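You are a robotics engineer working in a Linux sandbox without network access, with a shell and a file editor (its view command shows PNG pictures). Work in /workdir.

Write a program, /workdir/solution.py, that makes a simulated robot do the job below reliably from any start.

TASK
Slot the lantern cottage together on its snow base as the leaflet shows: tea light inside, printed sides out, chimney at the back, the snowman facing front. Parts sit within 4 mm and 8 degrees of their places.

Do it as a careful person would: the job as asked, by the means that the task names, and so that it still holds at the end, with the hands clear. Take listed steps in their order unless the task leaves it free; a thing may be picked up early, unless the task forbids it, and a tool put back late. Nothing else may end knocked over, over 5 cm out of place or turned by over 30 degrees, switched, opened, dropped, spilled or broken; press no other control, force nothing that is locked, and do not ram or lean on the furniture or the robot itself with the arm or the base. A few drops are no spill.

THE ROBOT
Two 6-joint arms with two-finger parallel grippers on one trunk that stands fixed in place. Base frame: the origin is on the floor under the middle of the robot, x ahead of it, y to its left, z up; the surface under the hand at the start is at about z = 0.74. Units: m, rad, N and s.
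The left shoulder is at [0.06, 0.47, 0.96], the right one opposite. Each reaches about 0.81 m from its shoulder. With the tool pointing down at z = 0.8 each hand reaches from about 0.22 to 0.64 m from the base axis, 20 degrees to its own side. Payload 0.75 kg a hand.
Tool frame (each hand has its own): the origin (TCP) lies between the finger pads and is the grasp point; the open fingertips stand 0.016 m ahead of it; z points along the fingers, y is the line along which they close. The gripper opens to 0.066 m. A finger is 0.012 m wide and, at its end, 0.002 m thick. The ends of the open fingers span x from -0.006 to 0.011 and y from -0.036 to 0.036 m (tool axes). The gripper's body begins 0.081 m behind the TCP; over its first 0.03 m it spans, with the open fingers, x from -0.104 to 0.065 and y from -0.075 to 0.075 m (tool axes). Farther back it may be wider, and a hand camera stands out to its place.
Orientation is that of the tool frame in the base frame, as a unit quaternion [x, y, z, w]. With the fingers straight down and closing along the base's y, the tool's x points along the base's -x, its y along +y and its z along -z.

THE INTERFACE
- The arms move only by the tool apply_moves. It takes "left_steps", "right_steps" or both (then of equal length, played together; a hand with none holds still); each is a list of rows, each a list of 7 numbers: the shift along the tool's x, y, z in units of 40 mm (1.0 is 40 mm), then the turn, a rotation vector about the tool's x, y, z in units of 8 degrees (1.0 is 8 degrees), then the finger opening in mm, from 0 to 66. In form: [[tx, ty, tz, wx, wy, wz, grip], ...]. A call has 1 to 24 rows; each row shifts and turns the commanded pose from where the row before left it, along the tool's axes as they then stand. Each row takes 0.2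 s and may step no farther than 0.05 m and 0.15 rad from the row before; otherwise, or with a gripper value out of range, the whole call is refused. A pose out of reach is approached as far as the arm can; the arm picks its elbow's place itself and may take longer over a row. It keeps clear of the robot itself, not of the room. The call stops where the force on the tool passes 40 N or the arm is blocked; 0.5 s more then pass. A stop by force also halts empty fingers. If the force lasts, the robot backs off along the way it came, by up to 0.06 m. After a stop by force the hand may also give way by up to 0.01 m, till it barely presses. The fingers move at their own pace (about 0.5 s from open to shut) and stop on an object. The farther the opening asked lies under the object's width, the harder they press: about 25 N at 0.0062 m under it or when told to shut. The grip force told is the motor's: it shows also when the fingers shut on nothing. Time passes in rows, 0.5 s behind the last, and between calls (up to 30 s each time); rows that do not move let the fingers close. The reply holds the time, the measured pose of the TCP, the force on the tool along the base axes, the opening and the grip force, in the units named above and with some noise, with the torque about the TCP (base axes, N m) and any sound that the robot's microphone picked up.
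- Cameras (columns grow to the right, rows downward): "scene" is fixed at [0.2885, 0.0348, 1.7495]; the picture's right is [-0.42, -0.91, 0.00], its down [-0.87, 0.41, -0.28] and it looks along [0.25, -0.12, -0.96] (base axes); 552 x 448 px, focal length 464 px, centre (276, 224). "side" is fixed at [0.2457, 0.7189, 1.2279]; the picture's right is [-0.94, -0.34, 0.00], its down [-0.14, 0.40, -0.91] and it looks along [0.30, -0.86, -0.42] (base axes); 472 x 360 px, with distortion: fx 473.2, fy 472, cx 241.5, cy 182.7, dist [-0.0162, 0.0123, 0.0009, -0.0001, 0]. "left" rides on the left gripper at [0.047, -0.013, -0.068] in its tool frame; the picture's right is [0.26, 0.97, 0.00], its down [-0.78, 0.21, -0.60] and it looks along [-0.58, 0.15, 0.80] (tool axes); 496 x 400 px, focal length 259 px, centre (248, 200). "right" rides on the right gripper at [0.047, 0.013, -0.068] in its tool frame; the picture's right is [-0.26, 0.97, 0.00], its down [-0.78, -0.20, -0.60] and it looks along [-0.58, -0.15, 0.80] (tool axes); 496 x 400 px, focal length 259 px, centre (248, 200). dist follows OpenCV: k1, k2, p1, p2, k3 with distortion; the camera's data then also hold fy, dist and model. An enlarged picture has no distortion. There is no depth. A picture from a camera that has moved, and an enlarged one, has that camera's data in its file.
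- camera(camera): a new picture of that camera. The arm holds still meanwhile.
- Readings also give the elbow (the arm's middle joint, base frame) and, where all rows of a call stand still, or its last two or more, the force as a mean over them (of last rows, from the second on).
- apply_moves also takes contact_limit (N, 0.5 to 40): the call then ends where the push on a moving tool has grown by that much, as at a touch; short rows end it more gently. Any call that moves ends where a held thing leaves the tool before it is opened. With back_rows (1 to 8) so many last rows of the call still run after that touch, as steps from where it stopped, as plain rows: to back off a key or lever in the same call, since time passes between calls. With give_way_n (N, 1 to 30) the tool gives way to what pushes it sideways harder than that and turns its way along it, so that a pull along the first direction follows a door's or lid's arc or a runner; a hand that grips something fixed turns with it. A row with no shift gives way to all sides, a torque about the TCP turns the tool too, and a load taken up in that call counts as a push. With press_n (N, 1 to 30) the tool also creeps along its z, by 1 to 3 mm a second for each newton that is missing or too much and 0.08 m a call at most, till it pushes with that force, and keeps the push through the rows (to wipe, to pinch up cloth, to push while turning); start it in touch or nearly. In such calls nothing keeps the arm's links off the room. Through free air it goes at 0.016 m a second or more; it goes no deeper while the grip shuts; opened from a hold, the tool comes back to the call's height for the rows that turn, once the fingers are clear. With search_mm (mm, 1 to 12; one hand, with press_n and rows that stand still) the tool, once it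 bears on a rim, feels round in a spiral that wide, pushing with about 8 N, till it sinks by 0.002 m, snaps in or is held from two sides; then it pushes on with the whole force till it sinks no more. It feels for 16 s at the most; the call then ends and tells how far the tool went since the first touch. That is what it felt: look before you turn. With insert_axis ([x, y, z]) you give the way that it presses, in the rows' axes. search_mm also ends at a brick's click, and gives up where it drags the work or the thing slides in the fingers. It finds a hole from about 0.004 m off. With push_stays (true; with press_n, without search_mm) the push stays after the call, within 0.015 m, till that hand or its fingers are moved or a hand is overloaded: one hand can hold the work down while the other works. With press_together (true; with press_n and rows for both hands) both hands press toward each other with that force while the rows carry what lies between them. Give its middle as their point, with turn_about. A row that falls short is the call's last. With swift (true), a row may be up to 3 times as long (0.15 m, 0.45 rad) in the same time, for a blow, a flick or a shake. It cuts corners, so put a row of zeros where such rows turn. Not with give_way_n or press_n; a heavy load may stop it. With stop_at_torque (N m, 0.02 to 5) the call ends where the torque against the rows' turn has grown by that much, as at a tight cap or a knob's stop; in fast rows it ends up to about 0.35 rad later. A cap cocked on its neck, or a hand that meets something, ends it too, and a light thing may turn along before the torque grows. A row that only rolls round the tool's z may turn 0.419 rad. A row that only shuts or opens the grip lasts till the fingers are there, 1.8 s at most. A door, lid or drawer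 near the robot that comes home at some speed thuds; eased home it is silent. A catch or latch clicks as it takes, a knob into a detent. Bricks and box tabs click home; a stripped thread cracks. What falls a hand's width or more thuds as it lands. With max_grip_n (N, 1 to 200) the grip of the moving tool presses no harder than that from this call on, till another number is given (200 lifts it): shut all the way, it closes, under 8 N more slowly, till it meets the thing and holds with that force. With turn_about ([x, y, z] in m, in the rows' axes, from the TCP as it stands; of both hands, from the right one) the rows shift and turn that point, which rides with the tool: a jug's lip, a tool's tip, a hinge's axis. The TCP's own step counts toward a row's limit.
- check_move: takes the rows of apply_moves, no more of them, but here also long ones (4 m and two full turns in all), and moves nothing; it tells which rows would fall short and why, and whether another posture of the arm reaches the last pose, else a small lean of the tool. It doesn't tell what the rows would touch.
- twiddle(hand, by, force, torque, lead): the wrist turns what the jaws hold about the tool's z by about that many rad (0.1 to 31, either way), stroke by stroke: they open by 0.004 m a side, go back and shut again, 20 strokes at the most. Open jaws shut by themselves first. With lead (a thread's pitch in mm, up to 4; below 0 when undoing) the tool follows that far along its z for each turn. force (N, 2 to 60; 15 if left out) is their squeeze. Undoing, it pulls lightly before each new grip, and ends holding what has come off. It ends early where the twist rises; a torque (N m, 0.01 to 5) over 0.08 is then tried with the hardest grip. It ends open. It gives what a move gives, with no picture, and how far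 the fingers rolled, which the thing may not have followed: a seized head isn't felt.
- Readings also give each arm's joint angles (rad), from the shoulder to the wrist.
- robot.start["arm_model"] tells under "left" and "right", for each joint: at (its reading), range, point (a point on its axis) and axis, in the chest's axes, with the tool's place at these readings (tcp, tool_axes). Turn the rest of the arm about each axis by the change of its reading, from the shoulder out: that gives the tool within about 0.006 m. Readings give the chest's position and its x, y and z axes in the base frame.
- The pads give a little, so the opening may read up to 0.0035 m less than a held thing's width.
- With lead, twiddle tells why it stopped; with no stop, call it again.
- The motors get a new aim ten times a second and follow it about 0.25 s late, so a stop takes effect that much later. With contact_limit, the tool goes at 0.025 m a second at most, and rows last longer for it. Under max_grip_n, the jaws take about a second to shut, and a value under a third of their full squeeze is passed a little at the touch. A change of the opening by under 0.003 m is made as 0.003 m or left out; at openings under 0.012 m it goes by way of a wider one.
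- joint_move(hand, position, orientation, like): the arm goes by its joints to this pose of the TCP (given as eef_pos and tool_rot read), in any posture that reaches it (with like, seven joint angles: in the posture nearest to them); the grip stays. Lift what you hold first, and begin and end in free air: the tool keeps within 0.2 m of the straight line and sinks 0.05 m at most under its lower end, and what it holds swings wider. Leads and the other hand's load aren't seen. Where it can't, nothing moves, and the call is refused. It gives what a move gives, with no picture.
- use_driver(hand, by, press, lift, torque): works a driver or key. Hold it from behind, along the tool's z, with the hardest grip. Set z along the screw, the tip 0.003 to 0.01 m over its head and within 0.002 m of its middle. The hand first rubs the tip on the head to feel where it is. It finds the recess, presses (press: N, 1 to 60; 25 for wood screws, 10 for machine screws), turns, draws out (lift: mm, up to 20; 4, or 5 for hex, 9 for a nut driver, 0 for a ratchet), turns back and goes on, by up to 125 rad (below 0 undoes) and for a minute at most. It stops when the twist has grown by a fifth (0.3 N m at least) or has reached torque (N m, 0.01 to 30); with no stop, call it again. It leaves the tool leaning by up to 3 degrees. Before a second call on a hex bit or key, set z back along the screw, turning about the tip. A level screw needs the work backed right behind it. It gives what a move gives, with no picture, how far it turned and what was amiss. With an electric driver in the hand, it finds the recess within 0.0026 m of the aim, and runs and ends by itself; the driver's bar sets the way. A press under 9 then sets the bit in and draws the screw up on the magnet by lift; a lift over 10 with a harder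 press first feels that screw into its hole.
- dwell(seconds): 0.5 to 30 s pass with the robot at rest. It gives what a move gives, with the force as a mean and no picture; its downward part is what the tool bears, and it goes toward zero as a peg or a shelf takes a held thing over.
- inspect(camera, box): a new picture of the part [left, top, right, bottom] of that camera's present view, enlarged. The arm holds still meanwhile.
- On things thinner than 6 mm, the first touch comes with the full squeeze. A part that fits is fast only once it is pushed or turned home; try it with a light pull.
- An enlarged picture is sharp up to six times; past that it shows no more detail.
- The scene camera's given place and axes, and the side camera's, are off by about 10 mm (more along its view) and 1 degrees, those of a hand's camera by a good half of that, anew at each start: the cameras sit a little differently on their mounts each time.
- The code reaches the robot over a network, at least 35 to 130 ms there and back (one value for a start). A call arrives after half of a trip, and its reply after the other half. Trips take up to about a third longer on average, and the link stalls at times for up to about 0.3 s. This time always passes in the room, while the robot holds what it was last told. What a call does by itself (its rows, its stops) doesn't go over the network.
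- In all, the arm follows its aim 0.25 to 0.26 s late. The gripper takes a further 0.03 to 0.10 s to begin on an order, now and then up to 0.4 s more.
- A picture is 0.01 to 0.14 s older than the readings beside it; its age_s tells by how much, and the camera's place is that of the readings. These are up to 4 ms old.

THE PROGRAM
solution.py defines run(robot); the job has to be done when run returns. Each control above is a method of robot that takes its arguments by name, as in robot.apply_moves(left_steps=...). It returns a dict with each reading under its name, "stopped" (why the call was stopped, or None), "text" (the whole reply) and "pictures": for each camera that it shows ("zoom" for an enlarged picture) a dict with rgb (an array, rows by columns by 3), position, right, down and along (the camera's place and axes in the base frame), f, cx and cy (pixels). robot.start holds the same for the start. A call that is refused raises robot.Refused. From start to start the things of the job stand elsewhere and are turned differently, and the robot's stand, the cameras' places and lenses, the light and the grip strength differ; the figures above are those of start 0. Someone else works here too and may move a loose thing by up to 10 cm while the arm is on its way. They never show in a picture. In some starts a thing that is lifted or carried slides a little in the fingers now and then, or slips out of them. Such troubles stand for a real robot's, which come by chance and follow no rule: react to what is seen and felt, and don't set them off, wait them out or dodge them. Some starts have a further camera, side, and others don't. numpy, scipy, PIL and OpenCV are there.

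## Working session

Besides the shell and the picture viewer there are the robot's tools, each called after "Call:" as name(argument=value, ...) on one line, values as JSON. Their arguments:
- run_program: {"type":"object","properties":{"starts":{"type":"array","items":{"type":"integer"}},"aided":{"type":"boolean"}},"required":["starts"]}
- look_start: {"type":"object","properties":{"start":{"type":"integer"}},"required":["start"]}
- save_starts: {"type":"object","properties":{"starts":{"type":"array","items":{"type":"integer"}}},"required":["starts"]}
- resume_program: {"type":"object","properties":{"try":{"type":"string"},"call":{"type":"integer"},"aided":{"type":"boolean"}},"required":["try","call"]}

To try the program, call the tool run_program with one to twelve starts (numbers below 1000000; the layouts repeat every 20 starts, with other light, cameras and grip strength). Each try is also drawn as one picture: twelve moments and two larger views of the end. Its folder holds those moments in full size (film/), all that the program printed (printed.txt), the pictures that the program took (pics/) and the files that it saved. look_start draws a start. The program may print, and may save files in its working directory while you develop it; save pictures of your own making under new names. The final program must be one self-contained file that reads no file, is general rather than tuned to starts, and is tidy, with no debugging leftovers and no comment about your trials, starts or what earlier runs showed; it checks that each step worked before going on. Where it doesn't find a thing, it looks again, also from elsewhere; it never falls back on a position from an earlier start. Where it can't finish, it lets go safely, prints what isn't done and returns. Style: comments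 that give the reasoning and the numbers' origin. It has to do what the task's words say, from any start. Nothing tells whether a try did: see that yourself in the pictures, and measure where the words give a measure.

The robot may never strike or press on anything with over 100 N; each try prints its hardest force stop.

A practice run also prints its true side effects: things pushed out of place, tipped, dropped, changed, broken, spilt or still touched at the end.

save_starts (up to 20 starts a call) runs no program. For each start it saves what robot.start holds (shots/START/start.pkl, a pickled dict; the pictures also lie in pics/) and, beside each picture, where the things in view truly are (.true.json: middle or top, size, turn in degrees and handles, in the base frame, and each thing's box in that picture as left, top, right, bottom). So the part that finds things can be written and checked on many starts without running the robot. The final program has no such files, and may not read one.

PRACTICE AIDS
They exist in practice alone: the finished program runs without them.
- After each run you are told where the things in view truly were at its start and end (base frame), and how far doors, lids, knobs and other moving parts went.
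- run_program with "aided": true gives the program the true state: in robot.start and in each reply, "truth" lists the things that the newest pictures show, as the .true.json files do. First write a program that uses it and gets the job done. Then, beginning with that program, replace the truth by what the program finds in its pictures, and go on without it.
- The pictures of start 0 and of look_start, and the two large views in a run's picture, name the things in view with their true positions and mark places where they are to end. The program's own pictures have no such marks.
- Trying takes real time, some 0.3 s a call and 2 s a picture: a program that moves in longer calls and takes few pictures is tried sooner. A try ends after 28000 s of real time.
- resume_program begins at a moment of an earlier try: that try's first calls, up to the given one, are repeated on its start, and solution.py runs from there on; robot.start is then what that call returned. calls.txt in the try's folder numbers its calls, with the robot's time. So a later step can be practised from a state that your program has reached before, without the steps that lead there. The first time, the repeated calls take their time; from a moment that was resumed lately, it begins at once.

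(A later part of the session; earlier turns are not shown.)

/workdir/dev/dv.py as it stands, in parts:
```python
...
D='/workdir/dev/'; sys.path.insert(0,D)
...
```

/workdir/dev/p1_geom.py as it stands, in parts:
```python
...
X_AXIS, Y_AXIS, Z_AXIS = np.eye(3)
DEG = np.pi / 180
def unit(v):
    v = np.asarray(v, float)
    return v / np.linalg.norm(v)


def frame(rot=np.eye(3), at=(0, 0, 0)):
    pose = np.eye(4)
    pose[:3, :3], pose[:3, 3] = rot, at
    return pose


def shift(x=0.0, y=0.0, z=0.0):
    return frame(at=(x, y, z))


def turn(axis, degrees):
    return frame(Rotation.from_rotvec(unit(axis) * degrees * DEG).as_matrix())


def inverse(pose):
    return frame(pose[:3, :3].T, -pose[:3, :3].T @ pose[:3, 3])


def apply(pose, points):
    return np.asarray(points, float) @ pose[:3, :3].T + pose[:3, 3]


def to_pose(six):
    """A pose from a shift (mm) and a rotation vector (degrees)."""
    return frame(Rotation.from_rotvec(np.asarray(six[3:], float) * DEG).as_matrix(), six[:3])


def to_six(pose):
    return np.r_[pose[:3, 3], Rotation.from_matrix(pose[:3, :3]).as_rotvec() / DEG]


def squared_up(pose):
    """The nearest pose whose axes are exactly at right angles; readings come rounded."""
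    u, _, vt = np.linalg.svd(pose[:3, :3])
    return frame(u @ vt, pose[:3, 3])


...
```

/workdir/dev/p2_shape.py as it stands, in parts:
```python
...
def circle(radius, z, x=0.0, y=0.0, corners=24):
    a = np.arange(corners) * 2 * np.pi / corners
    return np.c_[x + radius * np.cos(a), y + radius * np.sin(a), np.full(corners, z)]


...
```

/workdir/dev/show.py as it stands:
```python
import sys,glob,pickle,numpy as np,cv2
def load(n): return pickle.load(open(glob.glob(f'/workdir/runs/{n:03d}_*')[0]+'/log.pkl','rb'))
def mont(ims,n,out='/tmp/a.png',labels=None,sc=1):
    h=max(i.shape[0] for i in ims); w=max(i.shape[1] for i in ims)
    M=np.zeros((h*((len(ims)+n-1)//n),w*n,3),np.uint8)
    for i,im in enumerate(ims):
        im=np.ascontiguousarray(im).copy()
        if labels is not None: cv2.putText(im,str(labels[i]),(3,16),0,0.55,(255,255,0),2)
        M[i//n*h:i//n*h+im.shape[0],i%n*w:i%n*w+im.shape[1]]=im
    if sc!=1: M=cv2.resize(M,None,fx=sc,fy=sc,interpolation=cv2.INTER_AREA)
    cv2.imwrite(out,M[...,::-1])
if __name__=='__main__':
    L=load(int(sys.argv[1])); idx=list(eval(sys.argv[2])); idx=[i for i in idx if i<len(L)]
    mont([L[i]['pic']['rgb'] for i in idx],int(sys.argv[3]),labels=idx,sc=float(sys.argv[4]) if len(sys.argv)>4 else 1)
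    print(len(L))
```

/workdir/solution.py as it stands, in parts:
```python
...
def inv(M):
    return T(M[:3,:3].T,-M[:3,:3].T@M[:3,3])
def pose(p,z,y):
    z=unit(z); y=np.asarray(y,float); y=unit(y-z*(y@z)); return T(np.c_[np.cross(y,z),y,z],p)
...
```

```bash
cd /workdir; ls start0 start0/pics shots/0 shots/0/*; cat shots/0/pics/*scene.true.json | head -c 5000; ls runs
```

```text
shots/0/start.pkl

shots/0:
pics
start.pkl

shots/0/pics:
000_left.json
000_left.png
000_left.true.json
000_right.json
000_right.png
000_right.true.json
000_scene.json
000_scene.png
000_scene.true.json
000_side.json
000_side.png
000_side.true.json

start0:
pics

start0/pics:
000_left.json
000_left.png
000_right.json
000_right.png
000_scene.json
000_scene.png
000_side.json
000_side.png
{"time_s": 0.0, "things": [{"name": "back gable", "centre": [0.65, 0.245, 0.807], "size": [0.084, 0.003, 0.105], "yaw": -90.0, "tilt": 0, "foot_top_z": [0.754, 0.859], "box": [81, 235, 130, 259]}, {"name": "door gable", "centre": [0.65, 0.14, 0.807], "size": [0.084, 0.003, 0.105], "yaw": -90.0, "tilt": 0, "foot_top_z": [0.754, 0.859], "box": [131, 215, 175, 240]}, {"name": "side wall", "centre": [0.57, 0.245, 0.788], "size": [0.058, 0.003, 0.069], "yaw": -90.0, "tilt": 0, "foot_top_z": [0.754, 0.823], "box": [100, 273, 136, 291]}, {"name": "side wall", "centre": [0.57, 0.15, 0.788], "size": [0.058, 0.003, 0.069], "yaw": -90.0, "tilt": 0, "foot_top_z": [0.754, 0.823], "box": [146, 253, 178, 272]}, {"name": "tall fir foot", "centre": [0.65, -0.225, 0.786], "size": [0.054, 0.003, 0.064], "yaw": -90.0, "tilt": 0, "foot_top_z": [0.754, 0.818], "box": [296, 155, 318, 173]}, {"name": "tall fir top", "centre": [0.65, -0.32, 0.801], "size": [0.054, 0.003, 0.097], "yaw": -90.0, "tilt": 0, "foot_top_z": [0.753, 0.85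], "box": [334, 134, 355, 158]}, {"name": "short fir foot", "centre": [0.57, -0.225, 0.78], "size": [0.046, 0.003, 0.052], "yaw": -90.0, "tilt": 0, "foot_top_z": [0.754, 0.806], "box": [313, 189, 332, 203]}, {"name": "short fir top", "centre": [0.57, -0.32, 0.791], "size": [0.046, 0.003, 0.077], "yaw": -90.0, "tilt": 0, "foot_top_z": [0.753, 0.83], "box": [351, 169, 369, 187]}, {"name": "picket fence", "centre": [0.48, -0.23, 0.774], "size": [0.064, 0.003, 0.04], "yaw": -90.0, "tilt": 0, "foot_top_z": [0.754, 0.794], "box": [330, 223, 358, 239]}, {"name": "snowman", "centre": [0.48, -0.32, 0.783], "size": [0.03, 0.003, 0.058], "yaw": -90.0, "tilt": 0, "foot_top_z": [0.754, 0.812], "box": [374, 207, 388, 219]}, {"name": "battery tea light", "centre": [0.45, 0.127, 0.767], "size": [0.036, 0.036, 0.034], "yaw": 114.0, "tilt": 0, "foot_top_z": [0.75, 0.784], "box": [188, 304, 206, 322]}, {"name": "snowy roof", "centre": [0.441, 0.217, 0.775], "size": [0.1, 0.08, 0.06], "yaw": 172.0, "tilt": 6, "foot_top_z": [0.74, 0.81], "box": [134, 315, 162, 357]}, {"name": "chimney", "centre": [0.445, -0.11, 0.768], "size": [0.016, 0.016, 0.029], "yaw": -90.0, "tilt": 0, "foot_top_z": [0.754, 0.783], "box": [296, 262, 306, 273]}, {"name": "blue project board", "centre": [0.55, -0.04, 0.751], "size": [0.68, 0.28, 0.023], "yaw": -90.0, "tilt": 0, "foot_top_z": [0.74, 0.763], "box": [83, 132, 395, 367]}, {"name": "snow base", "centre": [0.57, -0.04, 0.759], "size": [0.244, 0.15, 0.018], "yaw": -90.0, "tilt": 0, "foot_top_z": [0.75, 0.768], "box": [183, 181, 312, 285]}]}002_start1
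003_start0
004_start0
005_start0
006_start1
007_start1
008_start1
009_start1
010_start2
```

View /workdir/start0/pics/000_scene.png

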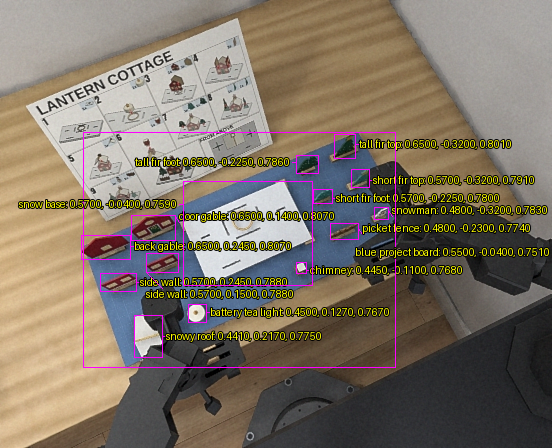

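View /workdir/start0/pics/000_side.png

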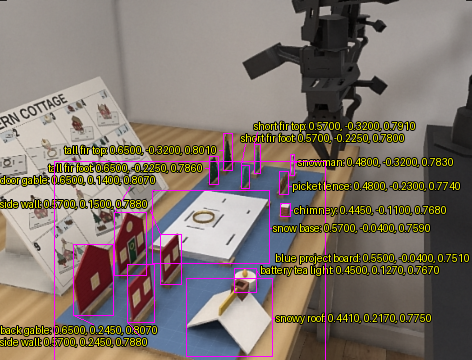

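```bash
cd /workdir; python3 -c "
import pickle
s=pickle.load(open('shots/0/start.pkl','rb'))
print([k for k in s])
import json
print(json.dumps(s['arm_model']))
s=pickle.load(open('shots/5/start.pkl','rb'))
print(json.dumps(s['arm_model']['left']))
for i in range(20):
    s=pickle.load(open(f'shots/{i}/start.pkl','rb')); print(i,s['left_eef_pos'],s['right_eef_pos'],s['left_tool_rot'],s['left_joint angles'],s['chest position'],list(s['pictures']))
"
```

```text
['stopped', 'text', 't', 'left_eef_pos', 'left_tool_rot', 'left_contact_force', 'left_torque', 'left_opening', 'left_finger_force', 'left_joint angles', 'left_elbow', 'right_eef_pos', 'right_tool_rot', 'right_contact_force', 'right_torque', 'right_opening', 'right_finger_force', 'right_joint angles', 'right_elbow', 'chest position', 'chest axes', 'pictures', 'arm_model']
{"left": {"at": [0.90321, 0.27192, 0.0, 1.39766, 0.00227, 1.48842, 0.89867], "range": [[-3.05433, 3.05433], [-1.81514, 1.22173], [0.0, 0.0], [0.03491, 3.10669], [-3.05433, 3.05433], [-1.8326, 2.19911], [-3.05433, 3.05433]], "point": [[0.06, 0.47, -0.048], [0.06, 0.47, 0.0], [0.06, 0.47, 0.0], [0.1454, 0.3617, 0.273], [0.2686, 0.2054, 0.2533], [0.3302, 0.1272, 0.2434], [0.329, 0.1284, 0.1387]], "axis": [[0.0, 0.0, -1.0], [0.7853, 0.6191, 0.0], [0.0, 0.0, 0.0], [0.7853, 0.6191, 0.0], [-0.616, 0.7815, 0.0986], [0.7852, 0.6192, -0.0022], [0.0118, -0.0115, 0.9999]], "slides": [false, false, false, false, false, false, false], "tcp": [0.3279, 0.1295, 0.0437], "tool_axes": [[-0.9999, 0.0035, 0.0111], [0.0037, 0.9999, 0.0114], [-0.011, 0.0115, -0.9999]]}, "right": {"at": [0.71367, 0.14242, 0.0, 1.43292, -0.00017, 1.58319, 0.70948], "range": [[-3.05433, 3.05433], [-1.81514, 1.22173], [0.0, 0.0], [0.03491, 3.10669], [-3.05433, 3.05433], [-1.8326, 2.19911],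 [-3.05433, 3.05433]], "point": [[0.06, -0.47, -0.0481], [0.06, -0.47, 0.0], [0.06, -0.47, 0.0], [0.1367, -0.4035, 0.2885], [0.2879, -0.2726, 0.2876], [0.3635, -0.2072, 0.2872], [0.3622, -0.2083, 0.1825]], "axis": [[0.0, 0.0, 1.0], [-0.6547, 0.7559, 0.0], [0.0, 0.0, 0.0], [-0.6547, 0.7559, 0.0], [0.7559, 0.6546, -0.0044], [-0.6547, 0.7559, -0.0001], [-0.0127, -0.0111, -0.9999]], "slides": [false, false, false, false, false, false, false], "tcp": [0.3611, -0.2094, 0.0875], "tool_axes": [[-0.9999, -0.0034, 0.0119], [-0.0036, 0.9999, -0.0111], [-0.0119, -0.0111, -0.9999]]}}
{"at": [0.90914, 0.30229, 0.0, 1.20707, 0.00262, 1.64829, 0.90548], "range": [[-3.05433, 3.05433], [-1.81514, 1.22173], [0.0, 0.0], [0.03491, 3.10669], [-3.05433, 3.05433], [-1.8326, 2.19911], [-3.05433, 3.05433]], "point": [[0.06, 0.47, -0.0481], [0.06, 0.47, 0.0], [0.06, 0.47, 0.0], [0.1498, 0.3547, 0.2687], [0.2725, 0.1972, 0.281], [0.3338, 0.1184, 0.2871], [0.3325, 0.1196, 0.1824]], "axis": [[0.0, 0.0, -1.0], [0.789, 0.6144, 0.0], [0.0, 0.0, 0.0], [0.789, 0.6144, 0.0], [-0.6133, 0.7875, -0.0614], [0.7891, 0.6143, -0.0027], [0.0119, -0.0109, 0.9999]], "slides": [false, false, false, false, false, false, false], "tcp": [0.3315, 0.1206, 0.0874], "tool_axes": [[-0.9999, 0.003, 0.0112], [0.0031, 0.9999, 0.0109], [-0.0111, 0.0109, -0.9999]]}
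0 [0.3279, 0.1296, 1.0037] [0.3612, -0.2093, 1.0474] [0.002, 1.0, 0.006, -0.005] [0.904, 0.272, 0.0, 1.398, 0.002, 1.489, 0.899] [0.0001, -0.0001, 0.96] ['scene', 'right', 'left', 'side']
1 [0.3381, 0.1007, 1.0388] [0.4026, -0.2958, 1.0283] [0.004, 1.0, 0.006, -0.005] [0.925, 0.379, 0.0, 1.119, 0.002, 1.66, 0.918] [-0.0, -0.0, 0.96] ['scene', 'right', 'left', 'side']
2 [0.2862, 0.0337, 1.0491] [0.354, -0.2961, 1.0476] [0.003, 1.0, 0.008, -0.003] [1.093, 0.518, 0.0, 0.857, 0.0, 1.782, 1.087] [0.0001, 0.0001, 0.96] ['scene', 'right', 'left', 'side']
3 [0.3334, 0.115, 0.9924] [0.3566, -0.2172, 1.0708] [0.002, 1.0, 0.007, -0.005] [0.915, 0.33, 0.0, 1.349, 0.0, 1.482, 0.911] [-0.0, -0.0001, 0.9601] ['scene', 'right', 'left', 'side']
4 [0.2761, 0.0847, 1.0603] [0.2972, -0.1906, 1.0887] [0.002, 1.0, 0.006, -0.003] [1.059, 0.304, 0.0, 1.162, 0.0, 1.691, 1.054] [0.0, -0.0, 0.96] ['scene', 'right', 'left', 'side']
5 [0.3315, 0.1208, 1.0473] [0.3555, -0.2185, 1.0597] [0.002, 1.0, 0.005, -0.005] [0.909, 0.302, 0.0, 1.208, 0.003, 1.648, 0.906] [0.0002, -0.0, 0.9603] ['scene', 'right', 'left', 'side']
6 [0.3395, 0.0946, 1.0097] [0.3944, -0.2744, 1.018] [0.002, 1.0, 0.007, -0.005] [0.93, 0.4, 0.0, 1.183, 0.0, 1.576, 0.927] [0.0001, 0.0001, 0.9599] ['scene', 'right', 'left', 'side']
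7 [0.3511, 0.0169, 0.9602] [0.3653, -0.3344, 1.0307] [0.003, 1.0, 0.007, -0.004] [1.0, 0.719, 0.0, 0.808, 0.0, 1.632, 0.993] [0.0001, 0.0, 0.9601] ['scene', 'right', 'left', 'side']
8 [0.3341, 0.1149, 1.0382] [0.3625, -0.2059, 0.9998] [0.002, 1.0, 0.006, -0.003] [0.915, 0.323, 0.0, 1.206, -0.002, 1.627, 0.909] [0.0001, -0.0001, 0.9601] ['scene', 'right', 'left', 'side']
9 [0.3332, 0.117, 1.0171] [0.3816, -0.2526, 1.0189] [0.003, 1.0, 0.006, -0.004] [0.913, 0.316, 0.0, 1.288, 0.0, 1.553, 0.908] [0.0001, -0.0002, 0.9601] ['scene', 'right', 'left', 'side']
10 [0.3473, 0.0564, 0.9606] [0.4017, -0.406, 1.086] [0.003, 1.0, 0.006, -0.004] [0.963, 0.55, 0.0, 1.101, 0.002, 1.506, 0.956] [-0.0, -0.0, 0.9601] ['scene', 'right', 'left', 'side']
11 [0.2788, 0.0754, 1.0545] [0.262, -0.1215, 1.0691] [0.002, 1.0, 0.007, -0.003] [1.065, 0.339, 0.0, 1.127, 0.0, 1.691, 1.059] [-0.0, 0.0, 0.9598] ['scene', 'right', 'left', 'side']
12 [0.3299, 0.1247, 0.9913] [0.3068, -0.1752, 1.0576] [0.001, 1.0, 0.006, -0.005] [0.906, 0.295, 0.0, 1.405, 0.002, 1.459, 0.902] [-0.0001, -0.0, 0.9599] ['scene', 'right', 'left', 'side']
13 [0.3298, 0.1236, 0.9955] [0.407, -0.2267, 1.015] [0.002, 1.0, 0.006, -0.006] [0.908, 0.297, 0.0, 1.389, 0.002, 1.473, 0.902] [0.0001, 0.0001, 0.9599] ['scene', 'right', 'left', 'side']
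14 [0.2799, 0.0704, 1.0556] [0.3997, -0.3265, 1.0593] [0.002, 1.0, 0.007, -0.004] [1.068, 0.36, 0.0, 1.091, 0.002, 1.707, 1.063] [-0.0, 0.0, 0.96] ['scene', 'right', 'left', 'side']
15 [0.3383, 0.1004, 0.9845] [0.3639, -0.2036, 0.9986] [0.002, 1.0, 0.006, -0.004] [0.925, 0.384, 0.0, 1.292, 0.0, 1.482, 0.922] [-0.0001, -0.0, 0.9598] ['scene', 'right', 'left', 'side']
16 [0.3461, 0.0656, 0.9946] [0.3307, -0.2558, 1.0705] [0.001, 1.0, 0.008, -0.003] [0.956, 0.513, 0.0, 1.052, -0.002, 1.595, 0.955] [-0.0, -0.0001, 0.9602] ['scene', 'right', 'left', 'side']
17 [0.3473, 0.6924, 1.0589] [0.3199, -0.1496, 1.0271] [-0.001, 1.0, -0.009, -0.011] [-0.658, 0.033, 0.0, 1.536, 0.0, 1.604, -0.656] [0.0002, 0.0002, 0.9599] ['scene', 'right', 'left', 'side']
18 [0.3321, 0.12, 1.0038] [0.306, -0.1762, 1.0654] [0.002, 1.0, 0.007, -0.005] [0.911, 0.309, 0.0, 1.342, 0.0, 1.508, 0.906] [0.0001, 0.0001, 0.9601] ['scene', 'right', 'left', 'side']
19 [0.3496, 0.042, 1.0071] [0.4031, -0.3369, 1.0818] [0.003, 1.0, 0.008, -0.005] [0.976, 0.62, 0.0, 0.827, 0.0, 1.714, 0.97] [0.0002, -0.0, 0.9598] ['scene', 'right', 'left', 'side']
```

```bash
cd /workdir; cat > dev/p5_link.py <<'EOF'
# ---------------------------------------------------------------------------------------------
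# An arm's kinematics, from the robot's own model. Joint angles are in degrees.
# ---------------------------------------------------------------------------------------------

def gap_between(start, end):
    """The shift and the turn from one pose to another, in the axes that both are given in."""
    return np.r_[end[:3, 3] - start[:3, 3], to_six(end @ inverse(start))[3:]]


def moved_by(pose, gap):
    return frame(to_pose(gap)[:3, :3] @ pose[:3, :3], pose[:3, 3] + gap[:3])


class Linkage:
    def __init__(self, model, chest):
        self.used = [i for i, axis in enumerate(model["axis"]) if any(axis)]
        self.zero = np.array(model["at"])[self.used] / DEG
        self.limits = np.array(model["range"])[self.used] / DEG
        self.points = apply(chest, 1000 * np.array(model["point"])[self.used])
        self.axes = np.array([unit(model["axis"][i]) for i in self.used]) @ chest[:3, :3].T
        self.tool = squared_up(chest @ frame(np.array(model["tool_axes"]).T, 1000 * np.array(model["tcp"])))
        self.shoulder = self.points[1]

    def forward(self, joints):
        """The tool's pose, and how it shifts and turns for a degree of each joint."""
        turns = Rotation.from_rotvec(self.axes * (joints - self.zero)[:, None] * DEG).as_matrix()
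        chain, axes, points = np.eye(4), [], []
        for axis, point, rot in zip(self.axes, self.points, turns):
            axes.append(chain[:3, :3] @ axis)
            points.append(apply(chain, point))
            chain = chain @ frame(rot, point - rot @ point)
        tool = chain @ self.tool
        return tool, np.c_[np.cross(axes, tool[:3, 3] - np.array(points)) * DEG, axes].T

    def solve(self, pose, joints):
        """The joint angles near the given ones that reach the pose, or None."""
        for _ in range(40):
            tool, slopes = self.forward(joints)
            gap = gap_between(tool, pose)
            if np.abs(gap).max() < 0.02:
                return joints
            step = np.linalg.solve(slopes.T @ slopes + 1e-3 * np.eye(6), slopes.T @ gap)
            joints = joints + step * min(1, 20 / np.abs(step).max())
        return None
EOF
cat > dev/e2.py <<'EOF'
import pickle
def read_pose(r,h):
    return frame(Rotation.from_quat(r[h+'_tool_rot']).as_matrix(),1000*np.array(r[h+'_eef_pos']))
def rows_to(A,B,g,step=40,tn=7.5):
    six=to_six(inverse(A)@B); n=max(1,int(np.ceil(max(np.linalg.norm(six[:3])/step,np.linalg.norm(six[3:])/tn))))
    return [[float(x) for x in (*(Rotation.from_rotvec(six[3:]*DEG*i/n).inv().apply(six[:3]/n)/40),*(six[3:]/n/8),g)] for i in range(n)]
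def down(x,y,z,yaw): return shift(x,y,z)@turn(Z_AXIS,yaw)@turn(Y_AXIS,180)
def run(robot):
    r=robot.start; H=('left','right'); cmd={h:read_pose(r,h) for h in H}; log=[]
    def go(T,hold=0):
        nonlocal r
        rows={h:rows_to(cmd[h],T[h],30) for h in H}; n=max(len(v) for v in rows.values())+hold
        rows={h+'_steps':v+[[0]*6+[30]]*(n-len(v)) for h,v in rows.items()}
        r=robot.apply_moves(**rows); cmd.update(T)
        log.append((dict(cmd),{k:v for k,v in r.items() if k not in('pictures','text')}))
        if r['stopped']: print(r['stopped'])
    rng=np.random.default_rng(1)
    for base in ({'left':down(450,130,930,-90),'right':down(450,-180,930,90)},{'left':down(400,300,900,0),'right':down(380,-400,900,0)}):
        go(base); T=dict(base)
        for k in range(36):
            s=[1.5,4,12][k%3]
            T={h:moved_by(T[h],np.r_[rng.normal(size=3)*s,rng.normal(size=3)*s*.15]+.15*gap_between(T[h],base[h])) for h in H}
            go(T)
            if k%9==8: go(T,5)
    pickle.dump((robot.start['arm_model'],log),open('log.pkl','wb'))
EOF
cat dev/p1_geom.py dev/p5_link.py dev/e2.py > solution.py
```

```text
(no output)
```

Call:
run_program(starts=[0,1])

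```text
start 0: the program ran to its end; ended at 76 s after 82 calls; force stops 0; side effects: none; picture: runs/011_start0/film.png
truly, at the start (base frame, m): back gable middle [0.65, 0.245, 0.807], turned -90.0 degrees; door gable middle [0.65, 0.14, 0.807], turned -90.0 degrees; side wall middle [0.57, 0.245, 0.788], turned -90.0 degrees; side wall middle [0.57, 0.15, 0.788], turned -90.0 degrees; tall fir foot middle [0.65, -0.225, 0.786], turned -90.0 degrees; tall fir top middle [0.65, -0.32, 0.801], turned -90.0 degrees; short fir foot middle [0.57, -0.225, 0.78], turned -90.0 degrees; short fir top middle [0.57, -0.32, 0.791], turned -90.0 degrees; picket fence middle [0.48, -0.23, 0.774], turned -90.0 degrees; snowman middle [0.48, -0.32, 0.783], turned -90.0 degrees; battery tea light middle [0.45, 0.127, 0.767], turned 114.0 degrees; snowy roof middle [0.441, 0.217, 0.775], turned 172.0 degrees; chimney middle [0.445, -0.11, 0.768], turned -90.0 degrees; blue project board middle [0.55, -0.04, 0.751], turned -90.0 degrees; snow base middle [0.57, -0.04, 0.759], turned -90.0 degrees
truly, at the end (base frame, m): back gable middle [0.65, 0.245, 0.807], turned -90.0 degrees; door gable middle [0.65, 0.14, 0.807], turned -90.0 degrees; side wall middle [0.57, 0.245, 0.788], turned -90.0 degrees; side wall middle [0.57, 0.15, 0.788], turned -90.0 degrees; tall fir foot middle [0.65, -0.225, 0.786], turned -90.0 degrees; tall fir top middle [0.65, -0.32, 0.801], turned -90.0 degrees; short fir foot middle [0.57, -0.225, 0.78], turned -90.0 degrees; short fir top middle [0.57, -0.32, 0.791], turned -90.0 degrees; picket fence middle [0.48, -0.23, 0.774], turned -90.0 degrees; snowman middle [0.48, -0.32, 0.783], turned -90.0 degrees; battery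 tea light middle [0.45, 0.127, 0.767], turned 114.0 degrees; snowy roof middle [0.441, 0.217, 0.775], turned 172.0 degrees; chimney middle [0.445, -0.11, 0.768], turned -90.0 degrees; folded red t-shirt middle [0.545, 0.656, 0.771], turned -89.0 degrees; folded red t-shirt middle [0.555, 0.66, 0.75], turned -91.0 degrees; blue project board middle [0.55, -0.04, 0.751], turned -90.0 degrees

start 1: the program ran to its end; ended at 77 s after 82 calls; force stops 0; side effects: none; picture: runs/011_start1/film.png
truly, at the start (base frame, m): back gable middle [0.5, 0.245, 0.807], turned -90.0 degrees; door gable middle [0.5, 0.14, 0.807], turned -90.0 degrees; side wall middle [0.42, 0.245, 0.788], turned -90.0 degrees; side wall middle [0.42, 0.15, 0.788], turned -90.0 degrees; tall fir foot middle [0.5, -0.225, 0.786], turned -90.0 degrees; tall fir top middle [0.5, -0.32, 0.801], turned -90.0 degrees; short fir foot middle [0.42, -0.225, 0.78], turned -90.0 degrees; short fir top middle [0.42, -0.32, 0.791], turned -90.0 degrees; picket fence middle [0.33, -0.23, 0.774], turned -90.0 degrees; snowman middle [0.33, -0.32, 0.783], turned -90.0 degrees; battery tea light middle [0.302, 0.137, 0.767], turned -130.0 degrees; snowy roof middle [0.32, 0.23, 0.78], turned -90.0 degrees; chimney middle [0.317, -0.126, 0.764], turned 28.0 degrees; snow base middle [0.42, -0.04, 0.759], turned -90.0 degrees; blue project board middle [0.4, -0.04, 0.751], turned -90.0 degrees; leaflet middle [0.697, -0.025, 0.873], turned -84.0 degrees
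truly, at the end (base frame, m): back gable middle [0.5, 0.245, 0.807], turned -90.0 degrees; door gable middle [0.5, 0.14, 0.807], turned -90.0 degrees; side wall middle [0.42, 0.245, 0.788], turned -90.0 degrees; side wall middle [0.42, 0.15, 0.788], turned -90.0 degrees; tall fir foot middle [0.5, -0.225, 0.786], turned -90.0 degrees; tall fir top middle [0.5, -0.32, 0.801], turned -90.0 degrees; short fir foot middle [0.42, -0.225, 0.78], turned -90.0 degrees; short fir top middle [0.42, -0.32, 0.791], turned -90.0 degrees; picket fence middle [0.33, -0.23, 0.774], turned -90.0 degrees; snowman middle [0.33, -0.32, 0.783], turned -90.0 degrees; battery tea light middle [0.302, 0.137, 0.767], turned -130.0 degrees; snowy roof middle [0.32, 0.23, 0.78], turned -90.0 degrees; chimney middle [0.317, -0.126, 0.764], turned 28.0 degrees; folded red t-shirt middle [0.395, 0.655, 0.771], turned -89.0 degrees; folded red t-shirt middle [0.405, 0.659, 0.75], turned -91.0 degrees; snow base middle [0.42, -0.04, 0.759], turned -90.0 degrees
```

```bash
cd /workdir; sed -i 's/p\[1-4\]_/p[1-5]_/' dev/dv.py; cat > dev/plot.py <<'EOF'
import numpy as np,cv2
def scatter(panels,n,out='/tmp/a.png',w=300,h=220):
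    M=np.full((h*((len(panels)+n-1)//n),w*n,3),255,'u1')
    for i,(title,sets) in enumerate(panels):
        im=M[i//n*h:i//n*h+h,i%n*w:i%n*w+w]; X=np.concatenate([s[0] for s in sets]); Y=np.concatenate([s[1] for s in sets])
        x0,x1,y0,y1=X.min(),X.max(),Y.min(),Y.max(); f=lambda x,y:(int(10+(x-x0)/(x1-x0+1e-9)*(w-20)),int(h-10-(y-y0)/(y1-y0+1e-9)*(h-45)))
        im=np.ascontiguousarray(im)
        cv2.line(im,f(x0,0),f(x1,0),(200,200,200)); cv2.line(im,f(0,y0),f(0,y1),(200,200,200))
        for s,c in zip(sets,[(255,0,0),(0,0,255),(0,150,0),(0,150,255)]*5):
            for x,y in zip(*s): cv2.circle(im,f(x,y),2,c,-1)
        cv2.putText(im,title,(3,12),0,.4,(0,0,0)); cv2.putText(im,'x %.2f..%.2f y %.2f..%.2f'%(x0,x1,y0,y1),(3,26),0,.4,(0,0,0)); cv2.rectangle(im,(0,0),(w-1,h-1),(0,0,0))
        M[i//n*h:i//n*h+h,i%n*w:i%n*w+w]=im
    cv2.imwrite(out,M)
EOF
cat > /tmp/t.py <<'EOF'
exec(open('/workdir/dev/dv.py').read())
from plot import scatter
panels=[]
for st in (0,1):
  model,log=pickle.load(open(f'/workdir/runs/011_start{st}/log.pkl','rb'))
  for h in('left','right'):
    L=Linkage(model[h],shift(0,0,960)); Q=[];E=[];F=[]
    for c,r in log:
        q=np.array(r[h+'_joint angles'])[L.used]/DEG; R=frame(Rotation.from_quat(r[h+'_tool_rot']).as_matrix(),1000*np.array(r[h+'_eef_pos']))
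        T,J=L.forward(q); F.append(gap_between(T,R)); q=L.solve(R,q); Q.append(q); E.append(L.solve(c[h],q)-q)
    Q=np.array(Q);E=np.array(E); D=np.diff(Q,axis=0); print(st,h,'fk err',np.mean(F,0),np.std(F,0))
    for j in range(6):
        panels.append((f'{st} {h} j{j} lag vs move',[(np.clip(D[s,j],-1,1),E[1:][s,j]) for s in(slice(0,40),slice(41,None))]))
scatter(panels,6,w=260,h=210)
EOF
python3 /tmp/t.py
```

```text
0 left fk err [-0.01 -0.04  0.05 -0.01 -0.01 -0.  ] [0.29 0.28 0.34 0.06 0.07 0.07]
0 right fk err [-0.07 -0.02 -0.07 -0.01 -0.   -0.  ] [0.25 0.25 0.3  0.05 0.07 0.07]
1 left fk err [-0.08 -0.11  0.    0.    0.01 -0.01] [0.27 0.28 0.31 0.06 0.07 0.07]
1 right fk err [ 0.03  0.02  0.07  0.01 -0.01  0.02] [0.28 0.27 0.29 0.06 0.07 0.08]
```

View /tmp/a.png

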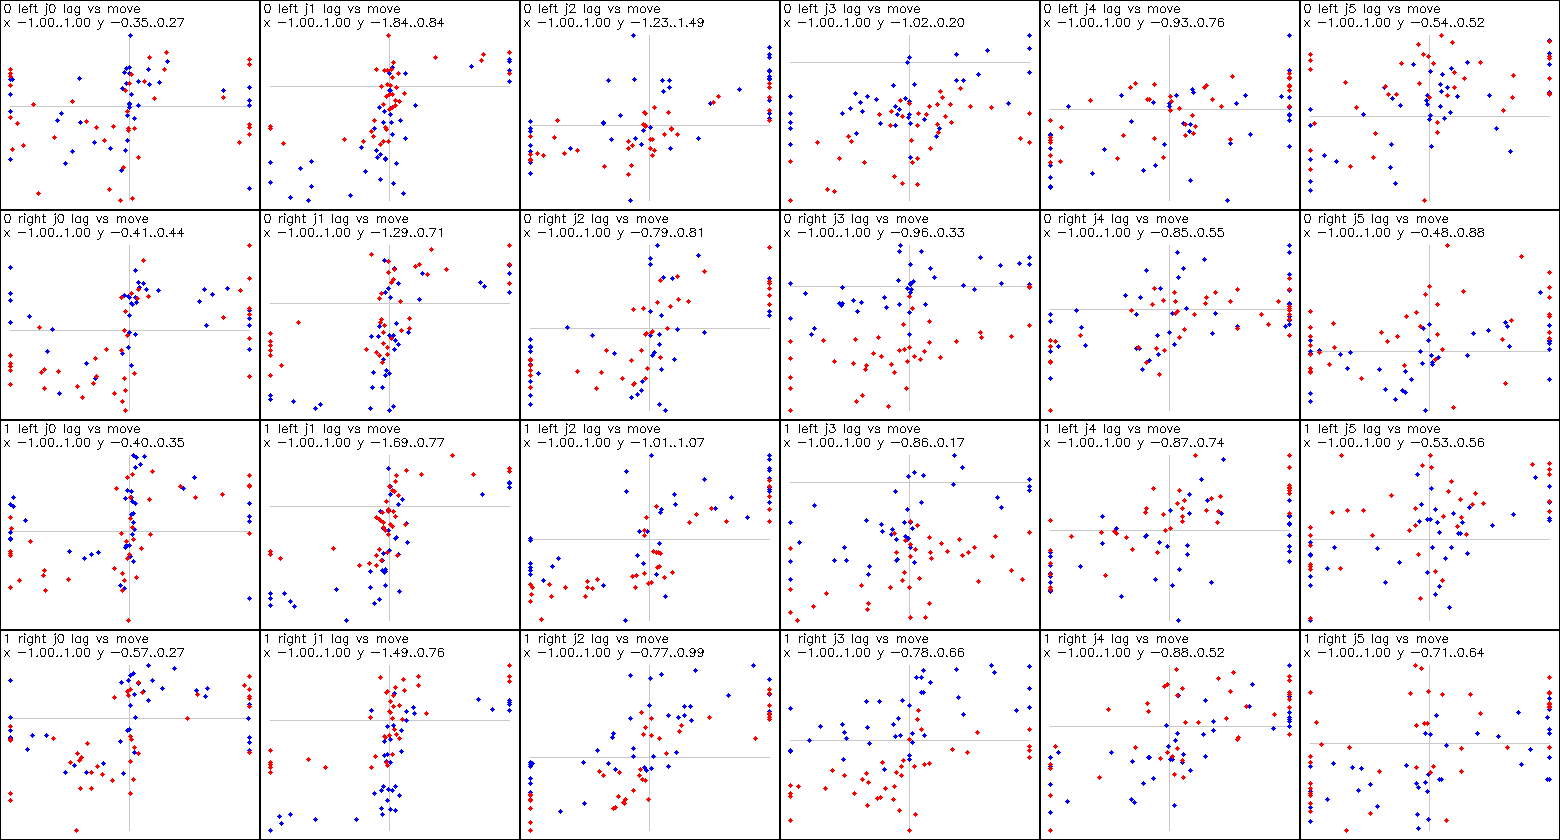

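```bash
cd /workdir; cat > /tmp/t.py <<'EOF'
exec(open('/workdir/dev/dv.py').read())
model,log=pickle.load(open(f'/workdir/runs/011_start0/log.pkl','rb'))
h='right'
L=Linkage(model[h],shift(0,0,960)); pq=pc=None
for c,r in log[:41]:
    q=np.array(r[h+'_joint angles'])[L.used]/DEG; R=frame(Rotation.from_quat(r[h+'_tool_rot']).as_matrix(),1000*np.array(r[h+'_eef_pos']))
    q=L.solve(R,q); qc=L.solve(c[h],q)
    if pq is not None: print('%5.1f'%r['t'],' | '.join('%5.2f %5.2f %5.2f'%t for t in zip(qc-pc,q-pq,qc-q)))
    pq,pc=q,qc
print(log[3][1].keys())
EOF
python3 /tmp/t.py; sed -n 1,12p runs/011_start0/calls.txt | cut -c1-400
```

```text
  3.7  0.12 -0.05  0.18 | -0.08 -0.01  0.19 |  0.02  0.02 -0.26 |  0.06  0.13 -0.14 |  0.02 -0.10 -0.22 | -0.02 -0.08  0.01
  4.5 -0.03  0.02  0.13 | -0.11  0.00  0.08 |  0.20  0.00 -0.07 |  0.33 -0.09  0.27 |  0.64  0.56 -0.14 | -0.68 -0.37 -0.31
  5.2 -4.48 -4.67  0.33 |  2.24  2.18  0.14 | -2.77 -2.73 -0.10 |  3.71  3.76  0.23 | -0.47 -0.28 -0.33 | -6.40 -6.37 -0.34
  6.0  0.51  0.62  0.21 | -0.54  0.05 -0.45 |  0.79  0.01  0.68 | -0.59 -0.20 -0.16 | -0.26 -0.26 -0.33 |  1.01  0.49  0.18
  6.8  0.11  0.07  0.25 | -0.76  0.03 -1.24 |  0.43  0.40  0.70 | -0.96 -0.79 -0.33 | -0.27 -0.17 -0.43 |  0.70  0.63  0.25
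  7.6  0.62  0.68  0.19 |  3.48  2.00  0.24 | -1.98 -1.10 -0.17 |  1.25  0.75  0.17 |  0.17  0.03 -0.29 |  1.04  1.22  0.07
  8.3  0.47  0.63  0.03 | -1.09 -0.00 -0.84 |  1.04  0.06  0.81 | -0.73 -0.56 -0.01 | -0.44 -0.23 -0.51 |  0.94  1.24 -0.23
  9.1  0.17  0.05  0.15 |  0.65  0.15 -0.35 | -1.49 -0.69  0.01 | -0.22 -0.09 -0.14 |  1.33  0.96 -0.14 |  1.64  0.92  0.49
  9.8  1.37  1.49  0.03 | -1.86 -1.05 -1.16 | -0.10  0.21 -0.31 | -0.78 -0.87 -0.05 | -0.01 -0.25  0.10 |  4.05  4.52  0.02
 11.5  0.00  0.05 -0.02 |  0.00 -0.15 -1.01 | -0.00  0.10 -0.40 | -0.00 -0.10  0.05 |  0.00 -0.08  0.18 |  0.00  0.07 -0.05
 12.3  0.18 -0.01  0.17 | -0.42 -0.16 -1.27 |  1.00  0.11  0.49 | -0.35 -0.21 -0.08 | -0.65 -0.09 -0.38 | -0.49 -0.20 -0.34
 13.0  0.85  0.81  0.22 | -0.62 -0.62 -1.27 |  1.73  1.91  0.32 | -0.64 -0.59 -0.13 | -0.92 -1.26 -0.04 |  0.18 -0.06 -0.10
 14.0 -2.15 -2.13  0.19 | -2.08 -2.23 -1.11 |  6.07  6.26  0.13 |  2.13  1.99  0.02 | -5.33 -5.27 -0.10 | -3.14 -3.33  0.10
 14.8  0.26  0.24  0.21 |  0.38 -0.06 -0.68 | -0.79  0.13 -0.79 | -0.71 -0.57 -0.13 |  0.82  0.29  0.42 | -0.18  0.02 -0.10
 15.6  0.15  0.11  0.24 |  0.16  0.03 -0.55 | -1.24 -1.38 -0.65 |  0.64  0.54 -0.02 |  2.14  2.26  0.30 | -0.26 -0.20 -0.16
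 16.3  3.09  3.27  0.06 | -0.00 -0.16 -0.40 |  1.06  0.45 -0.04 | -1.54 -1.31 -0.25 |  1.23  1.04  0.49 |  1.02  0.65  0.21
 17.1 -0.07 -0.01 -0.01 | -0.03  0.07 -0.49 |  0.06  0.08 -0.06 | -0.28 -0.41 -0.12 | -0.33  0.14  0.01 | -0.07 -0.06  0.19
 17.8 -0.98 -1.03  0.04 | -1.32 -0.58 -1.22 |  0.28  0.23 -0.01 |  0.39  0.20  0.07 | -0.34 -0.28 -0.04 | -1.10 -0.92  0.01
 18.6 -0.80 -0.83  0.07 |  0.73 -0.10 -0.39 | -0.81 -0.15 -0.67 | -1.26 -0.82 -0.37 |  0.51  0.11  0.35 |  1.87  1.66  0.22
 20.3 -0.00 -0.01  0.08 |  0.00 -0.01 -0.39 | -0.00 -0.07 -0.60 |  0.00 -0.00 -0.37 |  0.00  0.07  0.27 | -0.00 -0.01  0.22
 21.1  0.22  0.08  0.22 |  0.02 -0.09 -0.28 | -0.06  0.08 -0.74 | -0.34 -0.57 -0.14 | -0.14 -0.19  0.33 |  0.07  0.32 -0.03
 21.8 -0.01  0.04  0.17 |  0.44 -0.01  0.18 |  0.17 -0.06 -0.51 |  0.11  0.01 -0.04 | -1.22 -0.74 -0.15 |  0.55  0.36  0.16
 22.6  2.09  2.16  0.10 | -2.17 -0.81 -1.18 |  4.08  3.14  0.43 |  0.03  0.01 -0.02 | -2.66 -2.45 -0.36 |  2.00  2.07  0.09
 23.3 -0.28 -0.06 -0.12 |  0.28 -0.03 -0.87 | -0.63  0.04 -0.23 | -0.18 -0.00 -0.20 |  0.16 -0.00 -0.19 | -0.17  0.02 -0.09
 24.0 -0.41 -0.36 -0.16 | -0.20 -0.06 -1.01 |  1.95  1.24  0.48 |  1.30  0.92  0.18 | -2.97 -2.58 -0.59 | -0.59 -0.28 -0.39
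 24.8  0.33 -0.01  0.18 |  1.11 -0.04  0.13 | -0.26  0.10  0.13 |  0.64  0.59  0.23 | -0.65 -0.93 -0.31 |  1.10  0.66  0.04
 25.5 -0.34  0.02 -0.18 |  0.50  0.27  0.36 | -1.49 -0.93 -0.44 |  0.09  0.17  0.14 |  1.62  1.26  0.05 | -0.61 -0.42 -0.15
 26.3 -0.73 -0.58 -0.32 |  0.64  0.75  0.25 | -2.10 -2.35 -0.19 |  0.10 -0.08  0.33 |  1.33  1.51 -0.12 | -1.90 -1.64 -0.41
 27.2  3.87  3.64 -0.09 | -1.23 -0.14 -0.84 |  1.60  1.25  0.16 | -2.55 -2.25  0.03 | -0.66 -0.78 -0.01 |  5.18  4.68  0.08
 29.0 -0.00 -0.01 -0.09 |  0.00 -0.03 -0.81 | -0.00  0.00  0.16 |  0.00  0.00  0.03 |  0.00  0.02 -0.03 | -0.00 -0.01  0.09
 29.7 -0.71 -0.69 -0.10 |  0.63  0.05 -0.24 | -1.75 -1.08 -0.51 | -0.06 -0.02 -0.02 |  1.79  1.60  0.16 | -0.92 -0.69 -0.13
 30.4 -0.43 -0.29 -0.24 | -1.06 -0.00 -1.29 |  1.13  0.00  0.62 |  0.39  0.10  0.28 | -0.01  0.35 -0.20 | -0.25 -0.16 -0.23
 31.3 -1.26 -1.55  0.04 |  2.29  0.79  0.21 | -6.11 -5.27 -0.23 | -0.85 -0.47 -0.11 |  6.07  5.93 -0.05 | -0.44 -0.66 -0.01
 32.0 -0.68 -0.65  0.01 |  0.10  0.07  0.24 | -0.31 -0.29 -0.24 |  0.56  0.45  0.01 |  0.40  0.38 -0.04 | -0.76 -0.75 -0.02
 32.8 -0.06 -0.05 -0.00 | -0.60  0.03 -0.38 |  0.91  0.19  0.48 |  0.78  0.76  0.03 | -0.98 -0.71 -0.31 | -1.16 -1.18  0.00
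 33.6  0.36  0.05  0.31 |  2.64  1.89  0.37 | -4.13 -3.30 -0.35 | -0.66 -0.44 -0.19 |  1.48  1.13  0.04 |  3.36  3.14  0.22
 34.4  0.03  0.13  0.21 |  0.11 -0.04  0.52 |  0.27  0.08 -0.15 |  0.26  0.03  0.04 | -0.30 -0.37  0.12 | -0.73 -0.03 -0.48
 35.1  0.52  0.58  0.15 | -0.22  0.25  0.05 | -0.39 -0.48 -0.07 | -0.02  0.00  0.02 |  1.28  1.49 -0.09 | -0.06 -0.23 -0.31
 36.0 -2.67 -2.68  0.15 |  1.93  1.52  0.46 | -3.85 -3.18 -0.74 |  2.16  2.01  0.17 |  3.51  2.87  0.55 | -2.52 -2.82 -0.02
 37.7 -0.00  0.01  0.14 |  0.00  0.04  0.43 | -0.00 -0.10 -0.64 |  0.00  0.00  0.17 |  0.00  0.06  0.49 |  0.00  0.01 -0.03
dict_keys(['stopped', 't', 'left_eef_pos', 'left_tool_rot', 'left_contact_force', 'left_torque', 'left_opening', 'left_finger_force', 'left_joint angles', 'left_elbow', 'right_eef_pos', 'right_tool_rot', 'right_contact_force', 'right_torque', 'right_opening', 'right_finger_force', 'right_joint angles', 'right_elbow', "left joints allow a turn about the tool's z of", "right joints allow a turn about the tool's z of", 'chest position', 'chest axes'])
1 3.0 s apply_moves
2 3.7 s apply_moves
3 4.5 s apply_moves
4 5.2 s apply_moves
5 6.0 s apply_moves
6 6.8 s apply_moves
7 7.6 s apply_moves
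8 8.3 s apply_moves
9 9.1 s apply_moves
10 9.8 s apply_moves
11 11.5 s apply_moves
12 12.3 s apply_moves
```

```bash
cd /workdir; python3 - <<'EOF'
import sys; sys.path.insert(0,'dev')
from show import *
import glob
for n in (2,3,4,5,6,7,8,9):
    try:
        L=load(n); print(n,[(i,e['cam'][0],e.get('tag',''),'z' if e['box'] else '') for i,e in enumerate(L)].__repr__().replace("'",'').replace(' ','')[:900])
    except Exception as e: print(n,e)
EOF
python3 dev/show.py 8 "range(60)" 10 0.36
```

```text
2 [Errno 2] No such file or directory: '/workdir/runs/002_start1/log.pkl'
3 [Errno 2] No such file or directory: '/workdir/runs/003_start0/log.pkl'
4 [Errno 2] No such file or directory: '/workdir/runs/004_start0/log.pkl'
5 [Errno 2] No such file or directory: '/workdir/runs/005_start0/log.pkl'
6 [(0,r,,),(1,r,,z),(2,r,,),(3,r,,z),(4,r,,z),(5,r,,),(6,s,,z),(7,s,,z),(8,s,,z),(9,s,,z),(10,s,,z),(11,s,,z),(12,s,,z),(13,l,,),(14,l,,z)]
7 [Errno 2] No such file or directory: '/workdir/runs/007_start1/log.pkl'
8 [(0,s,,z),(1,s,,z),(2,s,,z),(3,s,,z),(4,r,,),(5,r,,z),(6,r,,),(7,r,,z),(8,r,,),(9,r,,z),(10,r,,),(11,r,,z),(12,r,,z),(13,r,,z),(14,r,,z),(15,r,,z),(16,r,,z),(17,r,,),(18,r,,z),(19,r,,z),(20,r,,z),(21,r,,),(22,r,,z),(23,r,,z),(24,r,,z),(25,r,,),(26,r,,z),(27,l,,),(28,l,,z),(29,l,,),(30,l,,z),(31,l,,),(32,l,,z),(33,l,,z),(34,l,,z),(35,l,,z),(36,l,,z),(37,l,,z),(38,l,,),(39,l,,z),(40,l,,z),(41,l,,z),(42,l,,),(43,l,,z),(44,l,,z),(45,l,,z),(46,l,,),(47,l,,z),(48,l,,z)]
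9 [(0,r,,),(1,r,,),(2,r,,),(3,r,,z),(4,r,,),(5,r,,),(6,r,,z),(7,r,,),(8,l,,),(9,l,,),(10,l,,),(11,l,,z),(12,l,,),(13,l,,),(14,l,,z),(15,l,,),(16,r,,),(17,r,,z),(18,r,,),(19,r,,z),(20,r,,),(21,r,,z),(22,r,,),(23,r,,z)]
49
```

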